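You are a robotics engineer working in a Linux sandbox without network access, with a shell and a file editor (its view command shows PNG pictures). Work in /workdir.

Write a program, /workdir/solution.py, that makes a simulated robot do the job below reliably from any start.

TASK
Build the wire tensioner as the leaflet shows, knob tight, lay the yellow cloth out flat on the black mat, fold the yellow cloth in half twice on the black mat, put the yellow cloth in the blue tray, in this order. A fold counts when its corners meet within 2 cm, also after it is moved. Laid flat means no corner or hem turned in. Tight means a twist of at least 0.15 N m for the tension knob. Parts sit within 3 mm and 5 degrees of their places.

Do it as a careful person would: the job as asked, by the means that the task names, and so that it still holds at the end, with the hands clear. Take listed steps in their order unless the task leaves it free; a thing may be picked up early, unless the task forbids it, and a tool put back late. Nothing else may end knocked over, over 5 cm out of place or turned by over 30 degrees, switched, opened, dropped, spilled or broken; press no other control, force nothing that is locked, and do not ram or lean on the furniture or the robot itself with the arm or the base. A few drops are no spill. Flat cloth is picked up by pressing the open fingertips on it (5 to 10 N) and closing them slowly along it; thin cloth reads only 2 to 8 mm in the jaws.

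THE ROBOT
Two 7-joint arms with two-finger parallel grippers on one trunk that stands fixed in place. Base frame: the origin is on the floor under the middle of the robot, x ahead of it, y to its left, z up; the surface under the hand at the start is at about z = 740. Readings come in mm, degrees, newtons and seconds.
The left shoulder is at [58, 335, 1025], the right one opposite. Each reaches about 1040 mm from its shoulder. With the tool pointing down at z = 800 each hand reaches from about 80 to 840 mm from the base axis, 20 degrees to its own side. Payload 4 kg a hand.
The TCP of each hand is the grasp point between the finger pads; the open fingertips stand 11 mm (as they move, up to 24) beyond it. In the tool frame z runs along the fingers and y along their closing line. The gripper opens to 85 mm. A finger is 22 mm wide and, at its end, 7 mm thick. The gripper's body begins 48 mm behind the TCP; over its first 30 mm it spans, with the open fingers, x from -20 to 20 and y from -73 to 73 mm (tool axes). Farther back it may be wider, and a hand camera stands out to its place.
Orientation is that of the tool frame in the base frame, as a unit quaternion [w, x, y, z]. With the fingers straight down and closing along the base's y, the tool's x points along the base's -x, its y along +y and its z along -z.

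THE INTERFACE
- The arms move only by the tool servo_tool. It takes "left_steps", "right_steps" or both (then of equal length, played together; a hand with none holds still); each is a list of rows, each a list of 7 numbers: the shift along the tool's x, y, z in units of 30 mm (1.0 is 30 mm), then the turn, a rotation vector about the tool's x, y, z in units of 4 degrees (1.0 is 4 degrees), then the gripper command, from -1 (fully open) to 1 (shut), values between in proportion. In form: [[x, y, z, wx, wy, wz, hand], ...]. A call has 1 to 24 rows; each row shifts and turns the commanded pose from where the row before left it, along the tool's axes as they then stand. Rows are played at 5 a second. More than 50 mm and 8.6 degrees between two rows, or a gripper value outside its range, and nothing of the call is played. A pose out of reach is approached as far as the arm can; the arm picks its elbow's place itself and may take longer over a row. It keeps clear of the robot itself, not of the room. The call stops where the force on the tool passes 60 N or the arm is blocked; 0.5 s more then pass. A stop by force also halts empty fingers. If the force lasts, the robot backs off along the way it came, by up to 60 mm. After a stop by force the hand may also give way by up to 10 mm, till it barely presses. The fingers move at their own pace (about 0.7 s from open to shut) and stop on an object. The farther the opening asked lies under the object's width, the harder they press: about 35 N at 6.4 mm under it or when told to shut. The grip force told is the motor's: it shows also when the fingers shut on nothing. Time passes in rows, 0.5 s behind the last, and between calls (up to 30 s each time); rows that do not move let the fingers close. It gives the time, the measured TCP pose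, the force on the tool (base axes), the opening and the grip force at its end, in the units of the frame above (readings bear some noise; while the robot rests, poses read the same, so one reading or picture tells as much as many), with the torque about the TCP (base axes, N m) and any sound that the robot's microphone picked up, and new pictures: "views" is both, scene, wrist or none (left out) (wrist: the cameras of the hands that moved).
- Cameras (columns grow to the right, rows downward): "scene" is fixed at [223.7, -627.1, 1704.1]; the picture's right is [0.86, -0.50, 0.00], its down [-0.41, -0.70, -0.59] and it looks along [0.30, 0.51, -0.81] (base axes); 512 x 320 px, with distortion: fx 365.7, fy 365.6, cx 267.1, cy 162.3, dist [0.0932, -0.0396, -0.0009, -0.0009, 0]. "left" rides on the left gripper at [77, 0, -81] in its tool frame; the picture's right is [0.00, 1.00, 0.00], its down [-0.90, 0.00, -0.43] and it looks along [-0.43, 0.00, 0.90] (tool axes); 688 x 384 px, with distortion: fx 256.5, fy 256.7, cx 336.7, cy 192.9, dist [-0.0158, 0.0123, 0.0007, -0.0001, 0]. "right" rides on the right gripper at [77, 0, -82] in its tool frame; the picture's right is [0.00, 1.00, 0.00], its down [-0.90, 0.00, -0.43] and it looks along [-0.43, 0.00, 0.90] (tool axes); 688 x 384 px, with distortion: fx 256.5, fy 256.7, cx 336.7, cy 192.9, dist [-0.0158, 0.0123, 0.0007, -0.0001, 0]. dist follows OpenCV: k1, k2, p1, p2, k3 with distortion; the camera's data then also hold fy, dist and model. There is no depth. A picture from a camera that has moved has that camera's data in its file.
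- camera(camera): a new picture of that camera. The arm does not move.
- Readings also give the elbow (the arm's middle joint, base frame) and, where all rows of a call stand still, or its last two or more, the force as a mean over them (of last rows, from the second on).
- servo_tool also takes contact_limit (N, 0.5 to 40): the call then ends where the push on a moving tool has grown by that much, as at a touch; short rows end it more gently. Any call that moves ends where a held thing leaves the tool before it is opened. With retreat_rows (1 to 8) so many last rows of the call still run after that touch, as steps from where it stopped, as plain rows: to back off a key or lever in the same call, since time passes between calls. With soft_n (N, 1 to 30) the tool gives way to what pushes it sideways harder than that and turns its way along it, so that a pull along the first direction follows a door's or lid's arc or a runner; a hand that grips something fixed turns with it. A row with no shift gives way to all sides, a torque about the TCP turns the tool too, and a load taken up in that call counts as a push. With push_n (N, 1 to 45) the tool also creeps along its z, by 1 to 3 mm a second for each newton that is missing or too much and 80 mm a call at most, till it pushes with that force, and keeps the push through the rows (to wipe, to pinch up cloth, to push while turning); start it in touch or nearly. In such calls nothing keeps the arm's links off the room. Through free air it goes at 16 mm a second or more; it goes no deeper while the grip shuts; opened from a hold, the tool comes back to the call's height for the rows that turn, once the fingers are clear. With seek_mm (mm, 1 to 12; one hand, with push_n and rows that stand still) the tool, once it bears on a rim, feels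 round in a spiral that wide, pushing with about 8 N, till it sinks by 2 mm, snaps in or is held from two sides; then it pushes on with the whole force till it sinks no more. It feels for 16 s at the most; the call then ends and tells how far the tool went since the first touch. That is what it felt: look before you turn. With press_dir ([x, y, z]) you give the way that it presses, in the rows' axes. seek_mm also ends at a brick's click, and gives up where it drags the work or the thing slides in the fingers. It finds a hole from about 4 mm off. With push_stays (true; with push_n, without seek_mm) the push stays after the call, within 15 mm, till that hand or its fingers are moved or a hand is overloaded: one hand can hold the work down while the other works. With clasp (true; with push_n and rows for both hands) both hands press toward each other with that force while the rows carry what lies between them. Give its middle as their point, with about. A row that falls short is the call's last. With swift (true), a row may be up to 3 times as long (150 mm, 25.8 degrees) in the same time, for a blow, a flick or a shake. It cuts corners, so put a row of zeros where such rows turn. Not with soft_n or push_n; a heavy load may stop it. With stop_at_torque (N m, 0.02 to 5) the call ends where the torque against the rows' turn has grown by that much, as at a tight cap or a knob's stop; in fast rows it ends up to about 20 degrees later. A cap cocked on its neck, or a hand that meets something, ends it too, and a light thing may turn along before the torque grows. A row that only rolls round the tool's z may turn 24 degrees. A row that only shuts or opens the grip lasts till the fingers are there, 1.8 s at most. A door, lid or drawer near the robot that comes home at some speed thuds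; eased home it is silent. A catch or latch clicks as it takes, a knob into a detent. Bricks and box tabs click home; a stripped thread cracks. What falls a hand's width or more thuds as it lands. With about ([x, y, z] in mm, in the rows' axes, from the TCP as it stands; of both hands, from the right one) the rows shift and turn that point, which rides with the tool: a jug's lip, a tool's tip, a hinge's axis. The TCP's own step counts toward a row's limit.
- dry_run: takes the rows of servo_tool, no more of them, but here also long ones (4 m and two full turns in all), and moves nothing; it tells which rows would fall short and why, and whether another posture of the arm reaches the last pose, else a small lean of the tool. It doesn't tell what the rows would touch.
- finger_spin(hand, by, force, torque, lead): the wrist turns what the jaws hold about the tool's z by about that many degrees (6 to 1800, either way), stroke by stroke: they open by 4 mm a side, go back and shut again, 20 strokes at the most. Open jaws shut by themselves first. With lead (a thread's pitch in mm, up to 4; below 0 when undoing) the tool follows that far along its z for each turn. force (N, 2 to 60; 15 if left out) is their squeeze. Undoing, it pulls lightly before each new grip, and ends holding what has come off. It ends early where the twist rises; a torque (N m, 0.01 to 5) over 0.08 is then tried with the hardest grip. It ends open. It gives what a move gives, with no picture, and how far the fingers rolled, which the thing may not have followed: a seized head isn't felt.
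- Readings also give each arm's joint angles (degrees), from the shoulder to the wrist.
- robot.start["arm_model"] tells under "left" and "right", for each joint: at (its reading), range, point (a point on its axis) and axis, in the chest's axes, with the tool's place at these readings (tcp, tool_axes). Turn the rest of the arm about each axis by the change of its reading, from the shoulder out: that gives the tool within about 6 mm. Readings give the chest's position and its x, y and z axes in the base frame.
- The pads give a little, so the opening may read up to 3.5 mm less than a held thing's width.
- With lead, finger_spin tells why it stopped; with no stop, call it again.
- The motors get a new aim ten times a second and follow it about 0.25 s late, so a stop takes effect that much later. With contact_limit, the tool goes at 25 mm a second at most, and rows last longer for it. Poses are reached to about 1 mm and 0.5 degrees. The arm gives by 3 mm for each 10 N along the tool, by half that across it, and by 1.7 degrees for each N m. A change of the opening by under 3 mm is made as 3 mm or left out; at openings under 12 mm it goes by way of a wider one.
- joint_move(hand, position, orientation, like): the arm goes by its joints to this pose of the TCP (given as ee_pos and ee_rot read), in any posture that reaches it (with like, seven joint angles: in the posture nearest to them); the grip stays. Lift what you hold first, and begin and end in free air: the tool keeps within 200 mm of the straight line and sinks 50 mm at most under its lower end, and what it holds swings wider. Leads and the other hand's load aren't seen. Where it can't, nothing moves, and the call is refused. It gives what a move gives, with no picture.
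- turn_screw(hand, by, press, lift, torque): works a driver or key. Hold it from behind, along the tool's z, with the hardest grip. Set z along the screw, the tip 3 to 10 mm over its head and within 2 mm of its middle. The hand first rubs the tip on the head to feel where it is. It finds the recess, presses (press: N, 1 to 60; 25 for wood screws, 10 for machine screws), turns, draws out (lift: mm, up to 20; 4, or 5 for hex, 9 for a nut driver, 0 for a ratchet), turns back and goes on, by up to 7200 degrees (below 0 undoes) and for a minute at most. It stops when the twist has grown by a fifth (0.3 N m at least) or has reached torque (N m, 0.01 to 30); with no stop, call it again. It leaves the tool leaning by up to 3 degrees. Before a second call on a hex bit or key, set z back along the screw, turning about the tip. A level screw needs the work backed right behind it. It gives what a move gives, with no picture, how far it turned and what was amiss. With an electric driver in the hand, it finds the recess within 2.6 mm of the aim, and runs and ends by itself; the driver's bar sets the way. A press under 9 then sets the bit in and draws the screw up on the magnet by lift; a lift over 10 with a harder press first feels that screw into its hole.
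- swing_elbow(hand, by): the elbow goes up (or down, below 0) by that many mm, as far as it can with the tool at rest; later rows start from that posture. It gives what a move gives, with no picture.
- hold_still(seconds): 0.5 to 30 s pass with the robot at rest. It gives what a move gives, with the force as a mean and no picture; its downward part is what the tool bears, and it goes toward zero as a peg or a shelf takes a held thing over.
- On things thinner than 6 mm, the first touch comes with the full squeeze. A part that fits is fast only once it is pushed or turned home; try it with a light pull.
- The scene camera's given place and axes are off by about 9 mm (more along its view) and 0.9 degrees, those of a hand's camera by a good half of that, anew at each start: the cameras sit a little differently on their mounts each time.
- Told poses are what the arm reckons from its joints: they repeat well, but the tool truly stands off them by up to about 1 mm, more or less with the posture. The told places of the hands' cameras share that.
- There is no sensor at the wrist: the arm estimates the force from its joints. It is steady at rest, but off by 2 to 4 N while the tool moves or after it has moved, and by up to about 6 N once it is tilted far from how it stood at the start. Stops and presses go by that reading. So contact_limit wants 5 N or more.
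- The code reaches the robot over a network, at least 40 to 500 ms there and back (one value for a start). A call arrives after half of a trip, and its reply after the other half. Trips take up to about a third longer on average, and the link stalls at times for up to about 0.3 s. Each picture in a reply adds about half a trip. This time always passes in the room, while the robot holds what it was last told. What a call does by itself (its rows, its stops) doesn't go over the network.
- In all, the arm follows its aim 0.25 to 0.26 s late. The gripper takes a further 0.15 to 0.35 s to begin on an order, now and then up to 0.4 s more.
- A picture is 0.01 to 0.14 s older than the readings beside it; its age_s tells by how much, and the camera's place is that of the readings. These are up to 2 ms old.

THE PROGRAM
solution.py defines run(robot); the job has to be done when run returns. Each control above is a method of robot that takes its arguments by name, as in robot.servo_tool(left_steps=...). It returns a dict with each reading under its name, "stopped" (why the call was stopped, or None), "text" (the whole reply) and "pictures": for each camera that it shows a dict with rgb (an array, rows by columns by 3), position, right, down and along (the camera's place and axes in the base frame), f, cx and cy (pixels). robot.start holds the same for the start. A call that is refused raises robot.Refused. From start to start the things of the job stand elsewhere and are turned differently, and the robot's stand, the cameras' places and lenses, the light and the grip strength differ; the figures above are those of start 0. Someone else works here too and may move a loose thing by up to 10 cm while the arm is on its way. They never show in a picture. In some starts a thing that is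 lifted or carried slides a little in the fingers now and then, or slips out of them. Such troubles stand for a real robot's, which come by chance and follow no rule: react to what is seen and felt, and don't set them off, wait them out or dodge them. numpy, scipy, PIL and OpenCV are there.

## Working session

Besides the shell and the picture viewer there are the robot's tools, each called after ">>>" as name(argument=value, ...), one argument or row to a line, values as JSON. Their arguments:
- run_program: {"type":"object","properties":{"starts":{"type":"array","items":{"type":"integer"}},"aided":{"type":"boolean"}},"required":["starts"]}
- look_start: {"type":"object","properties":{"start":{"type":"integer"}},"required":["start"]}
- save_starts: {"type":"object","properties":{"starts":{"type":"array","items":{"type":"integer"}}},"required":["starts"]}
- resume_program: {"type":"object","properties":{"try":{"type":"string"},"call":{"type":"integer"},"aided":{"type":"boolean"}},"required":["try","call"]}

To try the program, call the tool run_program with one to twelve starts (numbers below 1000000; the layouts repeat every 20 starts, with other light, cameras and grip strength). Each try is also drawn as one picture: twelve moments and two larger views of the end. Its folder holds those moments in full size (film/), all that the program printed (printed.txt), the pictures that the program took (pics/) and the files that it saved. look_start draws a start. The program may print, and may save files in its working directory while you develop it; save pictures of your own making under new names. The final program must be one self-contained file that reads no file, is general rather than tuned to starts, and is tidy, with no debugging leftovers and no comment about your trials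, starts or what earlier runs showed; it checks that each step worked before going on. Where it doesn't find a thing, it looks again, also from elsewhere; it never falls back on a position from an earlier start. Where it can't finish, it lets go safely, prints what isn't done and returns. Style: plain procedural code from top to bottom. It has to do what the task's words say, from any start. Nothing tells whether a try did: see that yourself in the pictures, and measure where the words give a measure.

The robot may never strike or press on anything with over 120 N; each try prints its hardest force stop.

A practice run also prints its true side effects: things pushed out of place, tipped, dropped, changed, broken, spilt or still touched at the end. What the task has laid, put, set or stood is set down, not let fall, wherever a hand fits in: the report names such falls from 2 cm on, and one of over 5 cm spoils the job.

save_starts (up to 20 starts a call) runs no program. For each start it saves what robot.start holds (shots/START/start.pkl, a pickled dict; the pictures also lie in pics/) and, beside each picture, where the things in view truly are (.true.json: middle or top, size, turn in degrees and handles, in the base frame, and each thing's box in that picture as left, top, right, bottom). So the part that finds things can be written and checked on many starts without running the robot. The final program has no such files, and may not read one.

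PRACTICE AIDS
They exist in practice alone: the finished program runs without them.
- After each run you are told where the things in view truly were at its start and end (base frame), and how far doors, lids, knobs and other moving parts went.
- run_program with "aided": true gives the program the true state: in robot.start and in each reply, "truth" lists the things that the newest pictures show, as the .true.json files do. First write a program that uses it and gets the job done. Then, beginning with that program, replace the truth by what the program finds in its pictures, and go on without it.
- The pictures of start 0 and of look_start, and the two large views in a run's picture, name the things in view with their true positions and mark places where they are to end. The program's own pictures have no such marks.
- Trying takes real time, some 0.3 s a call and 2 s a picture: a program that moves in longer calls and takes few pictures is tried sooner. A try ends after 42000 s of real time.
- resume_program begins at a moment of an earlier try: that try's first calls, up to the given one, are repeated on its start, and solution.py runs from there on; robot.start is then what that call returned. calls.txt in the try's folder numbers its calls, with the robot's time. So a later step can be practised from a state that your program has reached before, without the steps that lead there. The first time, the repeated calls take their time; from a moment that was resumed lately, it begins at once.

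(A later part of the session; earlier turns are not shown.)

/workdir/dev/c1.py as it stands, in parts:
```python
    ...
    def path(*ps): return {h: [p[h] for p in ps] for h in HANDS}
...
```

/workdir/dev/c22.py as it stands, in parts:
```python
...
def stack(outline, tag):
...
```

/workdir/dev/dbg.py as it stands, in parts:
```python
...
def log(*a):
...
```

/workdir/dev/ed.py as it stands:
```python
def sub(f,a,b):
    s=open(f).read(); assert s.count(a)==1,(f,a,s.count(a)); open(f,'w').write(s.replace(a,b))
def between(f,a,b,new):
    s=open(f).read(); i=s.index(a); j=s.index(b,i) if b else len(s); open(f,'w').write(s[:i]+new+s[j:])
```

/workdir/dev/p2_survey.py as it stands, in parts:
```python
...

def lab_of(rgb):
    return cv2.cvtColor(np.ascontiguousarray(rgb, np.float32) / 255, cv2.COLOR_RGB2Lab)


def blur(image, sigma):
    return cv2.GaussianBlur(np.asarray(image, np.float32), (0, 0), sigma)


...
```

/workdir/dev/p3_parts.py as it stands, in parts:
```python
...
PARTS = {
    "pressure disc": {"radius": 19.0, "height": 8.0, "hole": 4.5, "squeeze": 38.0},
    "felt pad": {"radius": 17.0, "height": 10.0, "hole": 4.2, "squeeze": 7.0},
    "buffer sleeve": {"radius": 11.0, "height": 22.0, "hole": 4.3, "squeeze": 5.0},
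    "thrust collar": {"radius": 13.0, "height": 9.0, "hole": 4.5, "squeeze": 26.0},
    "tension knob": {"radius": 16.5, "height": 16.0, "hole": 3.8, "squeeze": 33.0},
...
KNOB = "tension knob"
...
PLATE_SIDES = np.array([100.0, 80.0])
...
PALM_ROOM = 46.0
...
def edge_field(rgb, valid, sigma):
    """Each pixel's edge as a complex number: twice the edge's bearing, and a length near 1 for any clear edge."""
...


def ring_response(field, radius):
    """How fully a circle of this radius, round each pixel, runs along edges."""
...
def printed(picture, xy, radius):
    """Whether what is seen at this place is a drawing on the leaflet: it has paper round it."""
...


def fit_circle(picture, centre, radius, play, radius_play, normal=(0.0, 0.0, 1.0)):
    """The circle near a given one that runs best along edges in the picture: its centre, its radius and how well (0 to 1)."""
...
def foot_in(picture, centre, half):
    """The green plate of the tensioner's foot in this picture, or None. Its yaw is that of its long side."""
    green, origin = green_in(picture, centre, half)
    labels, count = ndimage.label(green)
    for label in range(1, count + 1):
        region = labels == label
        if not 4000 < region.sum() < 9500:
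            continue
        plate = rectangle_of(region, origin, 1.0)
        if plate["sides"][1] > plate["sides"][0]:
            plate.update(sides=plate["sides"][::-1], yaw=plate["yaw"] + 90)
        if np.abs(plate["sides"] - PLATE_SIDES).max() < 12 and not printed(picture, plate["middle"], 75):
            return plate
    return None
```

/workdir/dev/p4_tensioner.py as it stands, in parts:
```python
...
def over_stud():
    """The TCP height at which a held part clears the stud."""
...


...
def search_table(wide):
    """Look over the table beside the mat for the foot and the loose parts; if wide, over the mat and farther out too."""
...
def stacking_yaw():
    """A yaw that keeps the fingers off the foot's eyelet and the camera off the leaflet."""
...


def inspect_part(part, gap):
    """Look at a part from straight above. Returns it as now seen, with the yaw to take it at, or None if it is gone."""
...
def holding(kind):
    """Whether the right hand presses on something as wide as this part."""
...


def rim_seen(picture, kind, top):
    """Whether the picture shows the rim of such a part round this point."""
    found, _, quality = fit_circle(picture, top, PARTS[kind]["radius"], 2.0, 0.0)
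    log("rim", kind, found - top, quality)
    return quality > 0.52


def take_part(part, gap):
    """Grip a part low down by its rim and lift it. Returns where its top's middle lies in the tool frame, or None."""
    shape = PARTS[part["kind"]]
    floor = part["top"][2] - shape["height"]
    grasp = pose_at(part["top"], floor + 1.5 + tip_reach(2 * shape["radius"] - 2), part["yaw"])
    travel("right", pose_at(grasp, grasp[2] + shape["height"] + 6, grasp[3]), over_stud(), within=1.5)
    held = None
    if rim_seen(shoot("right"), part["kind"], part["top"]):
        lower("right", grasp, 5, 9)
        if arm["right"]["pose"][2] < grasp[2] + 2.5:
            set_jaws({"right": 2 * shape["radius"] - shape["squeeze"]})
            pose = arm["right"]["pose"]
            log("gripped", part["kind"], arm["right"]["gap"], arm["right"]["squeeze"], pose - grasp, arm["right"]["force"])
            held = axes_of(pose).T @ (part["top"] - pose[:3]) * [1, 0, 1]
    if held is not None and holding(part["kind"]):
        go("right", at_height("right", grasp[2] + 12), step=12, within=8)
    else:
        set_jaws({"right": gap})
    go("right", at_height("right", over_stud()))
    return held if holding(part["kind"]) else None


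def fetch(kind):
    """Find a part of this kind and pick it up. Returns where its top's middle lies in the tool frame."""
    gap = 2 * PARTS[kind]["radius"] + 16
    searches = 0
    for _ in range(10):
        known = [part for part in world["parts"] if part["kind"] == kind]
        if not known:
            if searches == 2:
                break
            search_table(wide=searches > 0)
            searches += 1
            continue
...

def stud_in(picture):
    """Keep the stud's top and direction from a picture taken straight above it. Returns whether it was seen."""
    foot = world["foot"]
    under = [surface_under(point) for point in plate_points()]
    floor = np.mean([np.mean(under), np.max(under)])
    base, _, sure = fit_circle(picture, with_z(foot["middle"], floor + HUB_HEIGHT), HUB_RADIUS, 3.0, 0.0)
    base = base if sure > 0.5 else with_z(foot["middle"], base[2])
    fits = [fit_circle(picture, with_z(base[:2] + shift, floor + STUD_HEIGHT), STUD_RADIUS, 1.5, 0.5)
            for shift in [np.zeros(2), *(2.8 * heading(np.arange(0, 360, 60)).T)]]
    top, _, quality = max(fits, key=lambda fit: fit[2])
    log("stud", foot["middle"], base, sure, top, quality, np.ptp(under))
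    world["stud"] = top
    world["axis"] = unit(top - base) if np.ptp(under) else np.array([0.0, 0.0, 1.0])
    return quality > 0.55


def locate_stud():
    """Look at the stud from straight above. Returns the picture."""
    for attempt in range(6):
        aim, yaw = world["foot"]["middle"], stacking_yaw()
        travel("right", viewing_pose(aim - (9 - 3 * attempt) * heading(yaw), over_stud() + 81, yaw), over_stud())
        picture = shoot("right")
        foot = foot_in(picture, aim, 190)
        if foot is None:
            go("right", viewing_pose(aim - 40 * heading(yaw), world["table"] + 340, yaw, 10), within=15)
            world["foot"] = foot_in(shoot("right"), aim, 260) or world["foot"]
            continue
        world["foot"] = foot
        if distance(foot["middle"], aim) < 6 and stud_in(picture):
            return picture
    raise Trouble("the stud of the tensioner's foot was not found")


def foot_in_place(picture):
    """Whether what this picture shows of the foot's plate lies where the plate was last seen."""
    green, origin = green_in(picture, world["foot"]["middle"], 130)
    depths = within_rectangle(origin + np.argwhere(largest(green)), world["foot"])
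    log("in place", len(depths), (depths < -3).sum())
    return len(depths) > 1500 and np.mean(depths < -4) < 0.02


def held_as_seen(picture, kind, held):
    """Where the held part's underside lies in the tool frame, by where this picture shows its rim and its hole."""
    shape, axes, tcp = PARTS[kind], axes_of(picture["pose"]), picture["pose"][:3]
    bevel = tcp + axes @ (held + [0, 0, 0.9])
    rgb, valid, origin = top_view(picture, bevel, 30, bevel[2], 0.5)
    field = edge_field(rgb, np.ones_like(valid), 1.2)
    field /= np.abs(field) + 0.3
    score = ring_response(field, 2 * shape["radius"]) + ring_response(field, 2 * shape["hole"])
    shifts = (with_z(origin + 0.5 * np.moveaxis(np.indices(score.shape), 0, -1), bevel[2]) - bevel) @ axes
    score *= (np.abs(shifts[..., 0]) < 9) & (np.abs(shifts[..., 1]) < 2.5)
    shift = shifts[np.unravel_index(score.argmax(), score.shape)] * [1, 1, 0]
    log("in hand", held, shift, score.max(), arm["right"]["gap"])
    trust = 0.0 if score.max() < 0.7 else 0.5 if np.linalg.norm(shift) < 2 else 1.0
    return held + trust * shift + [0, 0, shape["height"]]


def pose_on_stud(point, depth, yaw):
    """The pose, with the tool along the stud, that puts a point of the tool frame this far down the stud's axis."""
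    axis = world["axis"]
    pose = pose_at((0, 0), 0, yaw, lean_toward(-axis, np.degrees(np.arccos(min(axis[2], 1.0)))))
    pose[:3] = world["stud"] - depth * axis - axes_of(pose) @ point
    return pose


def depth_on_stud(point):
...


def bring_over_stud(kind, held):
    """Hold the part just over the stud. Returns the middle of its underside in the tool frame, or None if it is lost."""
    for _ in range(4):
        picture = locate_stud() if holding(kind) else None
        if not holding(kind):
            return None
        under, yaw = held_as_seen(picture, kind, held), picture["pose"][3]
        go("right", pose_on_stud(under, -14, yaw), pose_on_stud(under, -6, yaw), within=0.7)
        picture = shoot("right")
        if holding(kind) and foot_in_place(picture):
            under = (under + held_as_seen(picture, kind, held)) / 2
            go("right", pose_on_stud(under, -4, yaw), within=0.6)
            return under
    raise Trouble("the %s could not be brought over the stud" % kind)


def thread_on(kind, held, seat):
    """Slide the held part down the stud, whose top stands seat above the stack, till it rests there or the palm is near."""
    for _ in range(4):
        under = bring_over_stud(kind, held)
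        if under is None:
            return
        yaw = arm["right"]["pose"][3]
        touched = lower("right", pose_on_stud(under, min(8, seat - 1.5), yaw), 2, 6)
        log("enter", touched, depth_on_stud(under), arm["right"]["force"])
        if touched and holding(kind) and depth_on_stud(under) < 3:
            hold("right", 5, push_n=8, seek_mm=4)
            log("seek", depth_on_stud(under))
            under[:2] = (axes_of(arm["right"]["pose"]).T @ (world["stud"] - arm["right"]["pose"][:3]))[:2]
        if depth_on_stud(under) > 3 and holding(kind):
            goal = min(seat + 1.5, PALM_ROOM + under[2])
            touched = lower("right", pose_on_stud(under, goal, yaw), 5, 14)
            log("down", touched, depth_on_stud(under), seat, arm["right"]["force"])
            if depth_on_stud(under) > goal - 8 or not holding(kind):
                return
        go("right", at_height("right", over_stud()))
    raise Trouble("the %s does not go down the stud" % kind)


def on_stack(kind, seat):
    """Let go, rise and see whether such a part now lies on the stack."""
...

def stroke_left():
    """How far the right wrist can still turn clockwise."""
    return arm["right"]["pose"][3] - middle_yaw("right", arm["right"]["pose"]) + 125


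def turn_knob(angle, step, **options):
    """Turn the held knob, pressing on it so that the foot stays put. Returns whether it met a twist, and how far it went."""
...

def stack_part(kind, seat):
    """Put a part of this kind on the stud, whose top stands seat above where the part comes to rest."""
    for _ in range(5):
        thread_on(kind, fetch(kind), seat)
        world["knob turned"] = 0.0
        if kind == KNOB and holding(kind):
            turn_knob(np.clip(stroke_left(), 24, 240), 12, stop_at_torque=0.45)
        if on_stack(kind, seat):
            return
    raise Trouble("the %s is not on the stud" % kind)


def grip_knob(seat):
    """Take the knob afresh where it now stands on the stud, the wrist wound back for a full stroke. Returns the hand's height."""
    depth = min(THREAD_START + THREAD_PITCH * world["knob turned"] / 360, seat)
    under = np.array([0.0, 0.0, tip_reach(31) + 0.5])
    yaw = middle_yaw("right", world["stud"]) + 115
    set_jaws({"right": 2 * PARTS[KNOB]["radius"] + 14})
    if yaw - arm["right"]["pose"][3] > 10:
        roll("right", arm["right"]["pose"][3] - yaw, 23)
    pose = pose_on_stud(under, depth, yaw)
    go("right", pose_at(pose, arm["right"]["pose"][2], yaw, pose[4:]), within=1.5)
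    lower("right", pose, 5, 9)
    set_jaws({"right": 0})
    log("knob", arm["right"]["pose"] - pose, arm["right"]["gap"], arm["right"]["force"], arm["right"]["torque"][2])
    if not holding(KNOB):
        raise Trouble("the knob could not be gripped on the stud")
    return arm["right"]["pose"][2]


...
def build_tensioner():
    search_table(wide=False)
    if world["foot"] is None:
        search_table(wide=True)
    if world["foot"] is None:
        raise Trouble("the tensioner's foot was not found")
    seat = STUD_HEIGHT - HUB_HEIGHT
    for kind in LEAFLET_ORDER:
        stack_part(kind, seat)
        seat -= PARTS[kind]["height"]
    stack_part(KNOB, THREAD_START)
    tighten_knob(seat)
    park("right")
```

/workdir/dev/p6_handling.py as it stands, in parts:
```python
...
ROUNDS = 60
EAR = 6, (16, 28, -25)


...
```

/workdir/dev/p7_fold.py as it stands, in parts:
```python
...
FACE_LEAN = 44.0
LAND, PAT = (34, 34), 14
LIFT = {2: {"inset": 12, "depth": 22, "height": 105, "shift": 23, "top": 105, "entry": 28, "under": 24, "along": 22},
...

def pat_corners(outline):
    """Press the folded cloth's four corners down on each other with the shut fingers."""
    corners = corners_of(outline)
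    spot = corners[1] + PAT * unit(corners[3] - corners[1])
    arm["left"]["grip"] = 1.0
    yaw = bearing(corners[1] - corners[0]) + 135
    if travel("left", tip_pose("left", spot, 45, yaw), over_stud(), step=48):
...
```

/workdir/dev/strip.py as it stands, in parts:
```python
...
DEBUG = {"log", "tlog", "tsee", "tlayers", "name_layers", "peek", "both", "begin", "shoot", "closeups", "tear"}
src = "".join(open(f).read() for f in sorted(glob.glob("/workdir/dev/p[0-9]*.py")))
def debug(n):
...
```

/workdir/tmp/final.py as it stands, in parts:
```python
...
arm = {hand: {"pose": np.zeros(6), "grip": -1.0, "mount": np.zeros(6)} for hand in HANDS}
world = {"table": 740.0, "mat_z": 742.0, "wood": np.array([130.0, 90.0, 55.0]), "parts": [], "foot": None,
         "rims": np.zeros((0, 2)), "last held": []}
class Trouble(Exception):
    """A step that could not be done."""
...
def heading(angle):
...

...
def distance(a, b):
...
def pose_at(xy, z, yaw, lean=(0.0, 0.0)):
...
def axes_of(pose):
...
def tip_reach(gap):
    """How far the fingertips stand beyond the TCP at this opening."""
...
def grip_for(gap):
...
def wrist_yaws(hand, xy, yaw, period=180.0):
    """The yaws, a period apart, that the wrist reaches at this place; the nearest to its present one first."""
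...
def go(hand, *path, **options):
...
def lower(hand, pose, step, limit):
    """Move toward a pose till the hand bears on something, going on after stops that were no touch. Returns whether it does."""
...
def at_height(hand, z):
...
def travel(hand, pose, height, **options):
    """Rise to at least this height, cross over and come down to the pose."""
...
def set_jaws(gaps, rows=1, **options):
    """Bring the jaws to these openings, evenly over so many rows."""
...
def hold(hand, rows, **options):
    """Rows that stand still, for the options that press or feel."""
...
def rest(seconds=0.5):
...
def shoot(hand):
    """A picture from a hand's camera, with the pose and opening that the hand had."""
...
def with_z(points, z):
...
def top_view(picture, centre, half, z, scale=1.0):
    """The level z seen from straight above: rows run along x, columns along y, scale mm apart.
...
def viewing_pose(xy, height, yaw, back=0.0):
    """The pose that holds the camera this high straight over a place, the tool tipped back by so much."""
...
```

```bash
cd /workdir/dev; mkdir -p old/ctx13; cp p[0-9]*.py cl.py old/ctx13/; cat > /tmp/e.py <<'EOF'
import sys; sys.path.insert(0,'/workdir/dev')
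from ed import *
f='/workdir/dev/p3_parts.py'
sub(f,'''    """The green plate of the tensioner's foot in this picture, or None. Its yaw is that of its long side."""''',
'''    """The green plate of the tensioner's foot in this picture, or None.

    Its yaw is that of its long side. What is missing of it is taken to lie beyond the picture's near edge."""''')
sub(f,'''        if np.abs(plate["sides"] - PLATE_SIDES).max() < 12 and not printed(picture, plate["middle"], 75):
            return plate
''','''        missing = PLATE_SIDES - plate["sides"]
        if -12 < missing.min() and missing.max() < 16 and not printed(picture, plate["middle"], 75):
            axes = np.array([heading(plate["yaw"]), heading(plate["yaw"] + 90)])
            back = np.maximum(missing - 2, 0) / 2 * (axes @ heading(picture["pose"][3]))
            return dict(plate, middle=plate["middle"] - back @ axes, sides=PLATE_SIDES)
''')
f='/workdir/dev/p4_tensioner.py'
between(f,'def rim_seen(','def stud_in(','''def rim_seen(picture, kind, top):
    """Whether the picture shows the rim of such a part round this point."""
    log("rim", kind, *fit_circle(picture, top, PARTS[kind]["radius"], 2.0, 0.0)[::2])
    return fit_circle(picture, top, PARTS[kind]["radius"], 2.0, 0.0)[2] > 0.52


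def shift_in_hand(picture, kind, top):
    """How far from this point of the tool frame a picture shows the middle of the held part's top, by its rim and its hole."""
    shape, axes, tcp = PARTS[kind], axes_of(picture["pose"]), picture["pose"][:3]
    bevel = tcp + axes @ (top + [0, 0, 0.9])
    rgb, valid, origin = top_view(picture, bevel, 30, bevel[2], 0.5)
    field = edge_field(rgb, np.ones_like(valid), 1.2)
    field /= np.abs(field) + 0.3
    score = ring_response(field, 2 * shape["radius"]) + ring_response(field, 2 * shape["hole"])
    shifts = (with_z(origin + 0.5 * np.moveaxis(np.indices(score.shape), 0, -1), bevel[2]) - bevel) @ axes
    score *= (np.abs(shifts[..., 0]) < 9) & (np.abs(shifts[..., 1]) < 2.5)
    log("in hand", top, shifts[np.unravel_index(score.argmax(), score.shape)], score.max(), arm["right"]["gap"])
    return shifts[np.unravel_index(score.argmax(), score.shape)] * [1, 1, 0] * (score.max() > 0.7)


def take_part(part, gap):
    """Grip a part low down by its rim and lift it.

    Returns how it is held (where its top's middle should lie in the tool frame, and how far from there it is seen), or None."""
    kind, shape = part["kind"], PARTS[part["kind"]]
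    floor = part["top"][2] - shape["height"]
    grasp = pose_at(part["top"], floor + 1.5 + tip_reach(2 * shape["radius"] - 2), part["yaw"])
    travel("right", pose_at(grasp, grasp[2] + shape["height"] + 6, grasp[3]), over_stud(), within=1.5)
    held = None
    if rim_seen(shoot("right"), kind, part["top"]):
        lower("right", grasp, 5, 9)
        if arm["right"]["pose"][2] < grasp[2] + 2.5:
            set_jaws({"right": 2 * shape["radius"] - shape["squeeze"]})
            pose = arm["right"]["pose"]
            log("gripped", kind, arm["right"]["gap"], arm["right"]["squeeze"], pose - grasp, arm["right"]["force"])
            top = axes_of(pose).T @ (part["top"] - pose[:3]) * [1, 0, 1]
            held = {"top": top, "shift": shift_in_hand(shoot("right"), kind, top)}
    if held and holding(kind):
        go("right", at_height("right", grasp[2] + 12), step=12, within=8)
    else:
        set_jaws({"right": gap})
    go("right", at_height("right", over_stud()))
    return held if holding(kind) else None


def fetch(kind):
    """Find a part of this kind and pick it up. Returns how it is held."""
    gap = 2 * PARTS[kind]["radius"] + 16
    searches = 0
    for _ in range(10):
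        known = [part for part in world["parts"] if part["kind"] == kind]
        if not known:
            if searches == 2:
                break
            search_table(wide=searches > 0)
            searches += 1
            continue
        arm["right"]["grip"] = grip_for(gap)
        part = inspect_part(known[0], gap)
        held = take_part(part, gap) if part else None
        if held:
            world["parts"] = [other for other in world["parts"] if distance(other["top"], part["top"]) > 15]
            return held
    raise Trouble("the %s could not be found and picked up" % kind)


def set_aside(kind):
    """Set the held part down on the mat, to be taken afresh from there."""
    shape, spot, yaw = PARTS[kind], world["mat"]["middle"] - (0, 60), arm["right"]["pose"][3]
    travel("right", pose_at(spot, world["mat_z"] + 45, yaw), over_stud())
    lower("right", pose_at(spot, world["mat_z"] + tip_reach(arm["right"]["gap"]) + 1, yaw), 4, 7)
    set_jaws({"right": 2 * shape["radius"] + 16})
    log("SET ASIDE", kind)
    world["parts"].insert(0, {"kind": kind, "top": with_z(spot, world["mat_z"] + shape["height"]), "radius": shape["radius"], "score": 1})


''')
between(f,'def locate_stud(','def foot_in_place(','''def locate_stud():
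    """Look at the stud from straight above. Returns the picture, or None if it is not found."""
    for offset in (14, 14, 8, 18, 3, 11):
        aim, yaw = world["foot"]["middle"], stacking_yaw()
        travel("right", viewing_pose(aim - offset * heading(yaw), over_stud() + 81, yaw), over_stud())
        picture = shoot("right")
        foot = foot_in(picture, aim, 190)
        if foot is None:
            go("right", viewing_pose(aim - 40 * heading(yaw), world["table"] + 340, yaw, 10), within=15)
            world["foot"] = foot_in(shoot("right"), aim, 260) or world["foot"]
            continue
        world["foot"] = foot
        if distance(foot["middle"], aim) < 9 and stud_in(picture):
            return picture
    return None


''')
between(f,'def held_as_seen(','def pose_on_stud(','')
between(f,'def bring_over_stud(','def stroke_left(','''def bring_over_stud(kind, held):
    """Hold the part just over the stud. Returns the middle of its underside in the tool frame, or None if it has slid or is lost."""
    under = held["top"] + held["shift"] / 2 + [0, 0, PARTS[kind]["height"]]
    for _ in range(4):
        picture = locate_stud() if holding(kind) else None
        if picture is None or not holding(kind):
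            return None
        yaw = picture["pose"][3]
        go("right", pose_on_stud(under, -14, yaw), pose_on_stud(under, -6, yaw), within=0.7)
        picture = shoot("right")
        if not holding(kind) or distance(shift_in_hand(picture, kind, held["top"]), held["shift"]) > 1.7:
            return None
        if foot_in_place(picture):
            go("right", pose_on_stud(under, -4, yaw), within=0.6)
            return under
    return None


def thread_on(kind, held, seat):
    """Slide the held part down the stud, whose top stands seat above the stack, till it rests there or the palm is near.

    Returns whether it has come so far."""
    under = bring_over_stud(kind, held)
    if under is None:
        return False
    yaw = arm["right"]["pose"][3]
    touched = lower("right", pose_on_stud(under, min(8, seat - 1.5), yaw), 2, 6)
    log("enter", touched, depth_on_stud(under), arm["right"]["force"])
    if touched and holding(kind) and depth_on_stud(under) < 4:
        hold("right", 5, push_n=8, seek_mm=4)
        log("seek", depth_on_stud(under))
        under[:2] = (axes_of(arm["right"]["pose"]).T @ (world["stud"] - arm["right"]["pose"][:3]))[:2]
    if depth_on_stud(under) < 4 or not holding(kind):
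        return False
    goal = min(seat + 1.5, PALM_ROOM + under[2])
    lower("right", pose_on_stud(under, goal, yaw), 5, 14)
    log("down", depth_on_stud(under), seat, arm["right"]["force"])
    return depth_on_stud(under) > max(goal - 8, 4.5)


def on_stack(kind, seat):
    """Let go, rise and see whether such a part now lies on the stack."""
    set_jaws({"right": 2 * PARTS[kind]["radius"] + 14})
    go("right", at_height("right", over_stud()))
    top = world["stud"] - (seat - PARTS[kind]["height"]) * world["axis"]
    for turn in (0, 180):
        yaw = wrist_yaws("right", top, arm["right"]["pose"][3] + turn, 360)[:1] or [arm["right"]["pose"][3]]
        go("right", pose_at(top, over_stud(), yaw[0]))
        if rim_seen(shoot("right"), kind, top):
            return True
    return False


''')
between(f,'def stack_part(','def grip_knob(','''def stack_part(kind, seat):
    """Put a part of this kind on the stud, whose top stands seat above where the part comes to rest."""
    for _ in range(8):
        world["knob turned"] = 0.0
        if not thread_on(kind, fetch(kind), seat):
            go("right", at_height("right", over_stud()))
            if holding(kind):
                set_aside(kind)
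                continue
        elif kind == KNOB and holding(kind):
            turn_knob(np.clip(stroke_left(), 24, 240), 12, stop_at_torque=0.45)
        if "stud" in world and (on_stack(kind, seat) or locate_stud() and on_stack(kind, seat)):
            return
    raise Trouble("the %s is not on the stud" % kind)


''')
f='/workdir/dev/p2_survey.py'
between(f,'def lab_of(','def blur(','')
EOF
python3 /tmp/e.py; grep -n '"stud"' p*.py | head -20; python3 strip.py
```

```text
p4_tensioner.py:195:    log("stud", foot["middle"], base, sure, top, quality, np.ptp(under))
p4_tensioner.py:196:    world["stud"] = top
p4_tensioner.py:230:    pose[:3] = world["stud"] - depth * axis - axes_of(pose) @ point
p4_tensioner.py:236:    return float((world["stud"] - pose[:3] - axes_of(pose) @ point) @ world["axis"])
p4_tensioner.py:270:        under[:2] = (axes_of(arm["right"]["pose"]).T @ (world["stud"] - arm["right"]["pose"][:3]))[:2]
p4_tensioner.py:283:    top = world["stud"] - (seat - PARTS[kind]["height"]) * world["axis"]
p4_tensioner.py:317:        if "stud" in world and (on_stack(kind, seat) or locate_stud() and on_stack(kind, seat)):
p4_tensioner.py:326:    yaw = middle_yaw("right", world["stud"]) + 115
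undefined: ['truly_met']
unused: ['pat_corners', 'rest']
long lines: [217, 871, 1469, 1888] lines 2091
```

```bash
cd /workdir/dev; cat > /tmp/e.py <<'EOF'
import sys; sys.path.insert(0,'/workdir/dev')
from ed import *
f='/workdir/dev/p4_tensioner.py'
sub(f,'''        if "stud" in world and (on_stack(kind, seat) or locate_stud() and on_stack(kind, seat)):''','''        if on_stack(kind, seat) or (locate_stud() and on_stack(kind, seat)):''')
sub(f,'''    if world["foot"] is None:
        raise Trouble("the tensioner's foot was not found")''','''    if world["foot"] is None or locate_stud() is None:
        raise Trouble("the tensioner's foot was not found")''')
sub(f,'''    if not holding(KNOB):
        raise Trouble("the knob could''','''    if not holding(KNOB):
        set_jaws({"right": 2 * PARTS[KNOB]["radius"] + 14})
        raise Trouble("the knob could''')
f='/workdir/dev/p6_handling.py'
sub(f,'EAR = 6, (16, 28, -25)\n','')
sub(f,'EAR[0]','6'); sub(f,'EAR[1]','(16, 28, -25)')
f='/workdir/dev/p7_fold.py'
sub(f,'LAND, PAT = (34, 34), 14','LAND = (34, 34)')
between(f,'\n\ndef pat_corners(',None,'')
EOF
python3 /tmp/e.py; python3 strip.py; cat c33.py c34.py
```

```text
undefined: ['truly_met']
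unused: ['rest']
long lines: [217, 871, 1469, 1888] lines 2080
def tray_job(outline):
    DBG["holder"] = "right"
    for _ in range(2):
        if put_in_tray(outline): break
        log("FAIL tray"); let_go(); outline = look_at_mat(); tlayers("AGAIN", None)
        if not is_folded(outline, (150, 166), (20, 22)): return
    else: return
    tray, picture = find_tray(); outline = cloth_in([picture], tray["middle"], 200, 4); tlayers("TRAY", None); is_folded(outline, (150, 166), (20, 22))
    log("inside", round(within_rectangle(outline, tray).min()))
    pat_corners(outline); find_tray(); tlayers("END", None)
def fold_job(outline):
    name_layers(outline); tlayers("FOLD1", None)
    if not second_fold(outline): return log("FAIL fold2")
    outline = look_at_mat(); tlayers("FOLD2", None); ok = is_folded(outline, (150, 166), (20, 22)); log("CHECK2", ok, apart()["max"])
    tray_job(outline)
def run(robot):
    restore(robot); exec(V, globals())
    fold_job(cloth_in([shoot(h) for h in HANDS], world["mat"]["middle"], 330))
def name_packet(outline):
    c = tcloth()[0]; DBG["order"] = [1, 0, 3, 2]; k = corners_of(outline); DBG["far"] = bearing(k[1] - k[0]); DBG["holder"] = "left"
def tip_pinch(c, k, depth, near_yaw):
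    inward = unit(c[k - 2] - c[k])
    return {"at": c[k] + depth * inward, "line": bearing(inward) + 90, "gap": 82, "share": 0.5, "yaw": near_yaw + wrap(bearing(inward) - near_yaw, 180)}, inward
def watch(spot, off=(60, -230)):
    arm["right"]["grip"] = -1.0
    travel("right", viewing_pose(spot + off, world["table"] + 230, bearing(off), 55), over_stud(), step=48, within=15)
def carry_h(outline, k=2, depth=30, lift=((-10, 50), (-30, 150), (-60, 235)), lay=((170, 240), (150, 180), (70, 95), (20, 35), (0, 4)), lean=0):
    c = corners_of(outline); park("right"); tray, _ = find_tray()
    pinch, inward = tip_pinch(c, k, depth, 225); spot, yaw = pinch["at"], pinch["yaw"]
    watch(c[1], (20, -130))
    pinch_up({"left": pinch}); tlayers("pinch", "right")
    way = heading(45 + tray["yaw"]); end = tray["middle"] + 70 * way; last = yaw + wrap(bearing(-way) - bearing(inward)); L = lean_toward(heading(bearing(way) - 90), lean)
    for on, h in lift:
        carry([{"left": tip_pose("left", spot + on * inward, h, yaw, lean=L)}], 15); tlayers("lift%d" % h, "right")
    for n, (back, h) in enumerate(lay):
        carry([{"left": tip_pose("left", end - back * way, h, last, lean=L * (h > 10))}], 20)
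        if n == 0: watch(tray["middle"], (40, -290))
        tlayers("lay%d" % h, "right")
    set_jaws({"left": 60}, 8); tlayers("open", "right"); park("right")
    find_tray(); tlayers("END", None)
def arch(outline, depth=30, gaps=(55, 40, 25), lift=(40, 100), back=(40, 80)):
    c = corners_of(outline); park("right")
    pinch, inward = tip_pinch(c, 1, depth, 140); spot, yaw = pinch["at"], pinch["yaw"] + 180 * (pinch["yaw"] < 200) * 0
    hover({"left": pinch}, 28)
    arm["right"]["grip"] = -1.0
    log(travel("right", viewing_pose(c[1] + (0, -175), world["table"] + 190, -90, 62), over_stud(), step=48, within=15), arm["right"]["pose"])
    lower("left", tip_pose("left", spot, -4, yaw, level=True), 5, 8); tlayers("down", "left")
    last = 82
    for gap in gaps:
        set_jaws({"left": gap}, max(3, int((last - gap) / 6)), push_n=4); last = gap
        tlayers("gap%d" % gap, "left"); shoot("right", "gap%d" % gap)
    low = arm["left"]["pose"].copy()
    for h in lift:
        go("left", tip_pose("left", spot + 0.3 * h * inward, h, yaw), step=8); tlayers("lift%d" % h, "left"); shoot("right", "lift")
    go("left", low + (0, 0, 3, 0, 0, 0), step=8)
    for gap in back:
        set_jaws({"left": gap}, 5); tlayers("back%d" % gap, "left")
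    shoot("right", "back")
def edge2(hand, edge, inward, yaw, depth, clear, thick, force):
    spot, first = edge + depth * inward, depth + clear
    def pose_for(gap, height=0):
        return finger_pose(spot, height, gap, yaw, lean_toward(inward, min(np.degrees(thick / (gap + 7)), 10)), inward)
    arm[hand]["grip"] = grip_for(first)
    travel(hand, pose_for(first, 40), over_stud(), step=48)
    lower(hand, pose_for(first, 2), 5, 8); log("touch", arm[hand]["pose"][2] - pose_for(first)[2], arm[hand]["force"], arm[hand]["torque"])
    gaps = [first] * 4 + list(np.linspace(first, 0, 16)) + [0]
    rows = [row_between(pose_for(a), pose_for(b), grip_for(b)) for a, b in zip(gaps, gaps[1:])]
    arm[hand]["grip"] = 1.0
    note(bot.servo_tool(**{hand + "_steps": rows}, push_n=force)); log("swept", arm[hand]["pose"][2] - pose_for(0)[2])
def lifter(outline, inset=42, depth=45, clear=20, thick=3.5, force=10):
    c = corners_of(outline); free, creased = c[1], c[0]; far = unit(free - creased); inward, yaw = heading(bearing(far) + 90), bearing(far) + 90
    edge, shift = creased + inset * inward, 45 * far + 22 * inward
    arm["right"]["grip"] = -1.0
    travel("right", viewing_pose((free + creased) / 2 - 200 * inward, world["table"] + 200, bearing(-inward), 62), over_stud(), step=48, within=15); tlayers("before", "right")
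    edge2("left", edge, far, yaw, depth, clear, thick, force); tlayers("edge", "right")
    carry([{"left": tip_pose("left", edge + shift + (depth - 32) * far, 105 - 0.5 * (depth - 32), yaw, lean=lean_toward(far, 22) + lean_toward(inward, -20))}], 12); tlayers("raised", "right")
def arch2(outline, inset=45, depth=64, first=82, thick=3.5, force=7, stops=(56, 46, 36, 24, 60)):
    c = corners_of(outline); free, creased = c[1], c[0]; far = unit(free - creased); inward, yaw = heading(bearing(far) + 90), bearing(far) + 270
    spot = creased + inset * inward + depth * far; hand = "left"
    arm["right"]["grip"] = -1.0
    travel("right", viewing_pose((free + creased) / 2 - 215 * inward, world["table"] + 160, bearing(-inward), 75), over_stud(), step=48, within=15); tlayers("before", "right")
    def pose_for(gap, height=0):
        return finger_pose(spot, height, gap, yaw, lean_toward(far, min(np.degrees(thick / (gap + 7)), 10)), far)
    arm[hand]["grip"] = grip_for(first)
    travel(hand, pose_for(first, 40), over_stud(), step=48)
    lower(hand, pose_for(first, 2), 5, 8)
    for stop in stops:
        gaps = [first] * 3 + list(np.linspace(first, stop, 2 + abs(first - stop) // 4)) + [stop]
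        rows = [row_between(pose_for(a), pose_for(b), grip_for(b)) for a, b in zip(gaps, gaps[1:])]
        arm[hand]["grip"] = grip_for(stop); first = stop
        note(bot.servo_tool(**{hand + "_steps": rows}, push_n=force)); tlayers("gap%d" % stop, "right")
def grip4(outline):
    c = corners_of(outline); DBG["holder"] = "right"; log(take_corner("right", c[1], c[0], 4))
def run(robot):
    restore(robot); log("V", V)
    outline = cloth_in([shoot(h) for h in HANDS], world["mat"]["middle"], 330); name_packet(outline); tlayers("start", None)
    exec(V)
```

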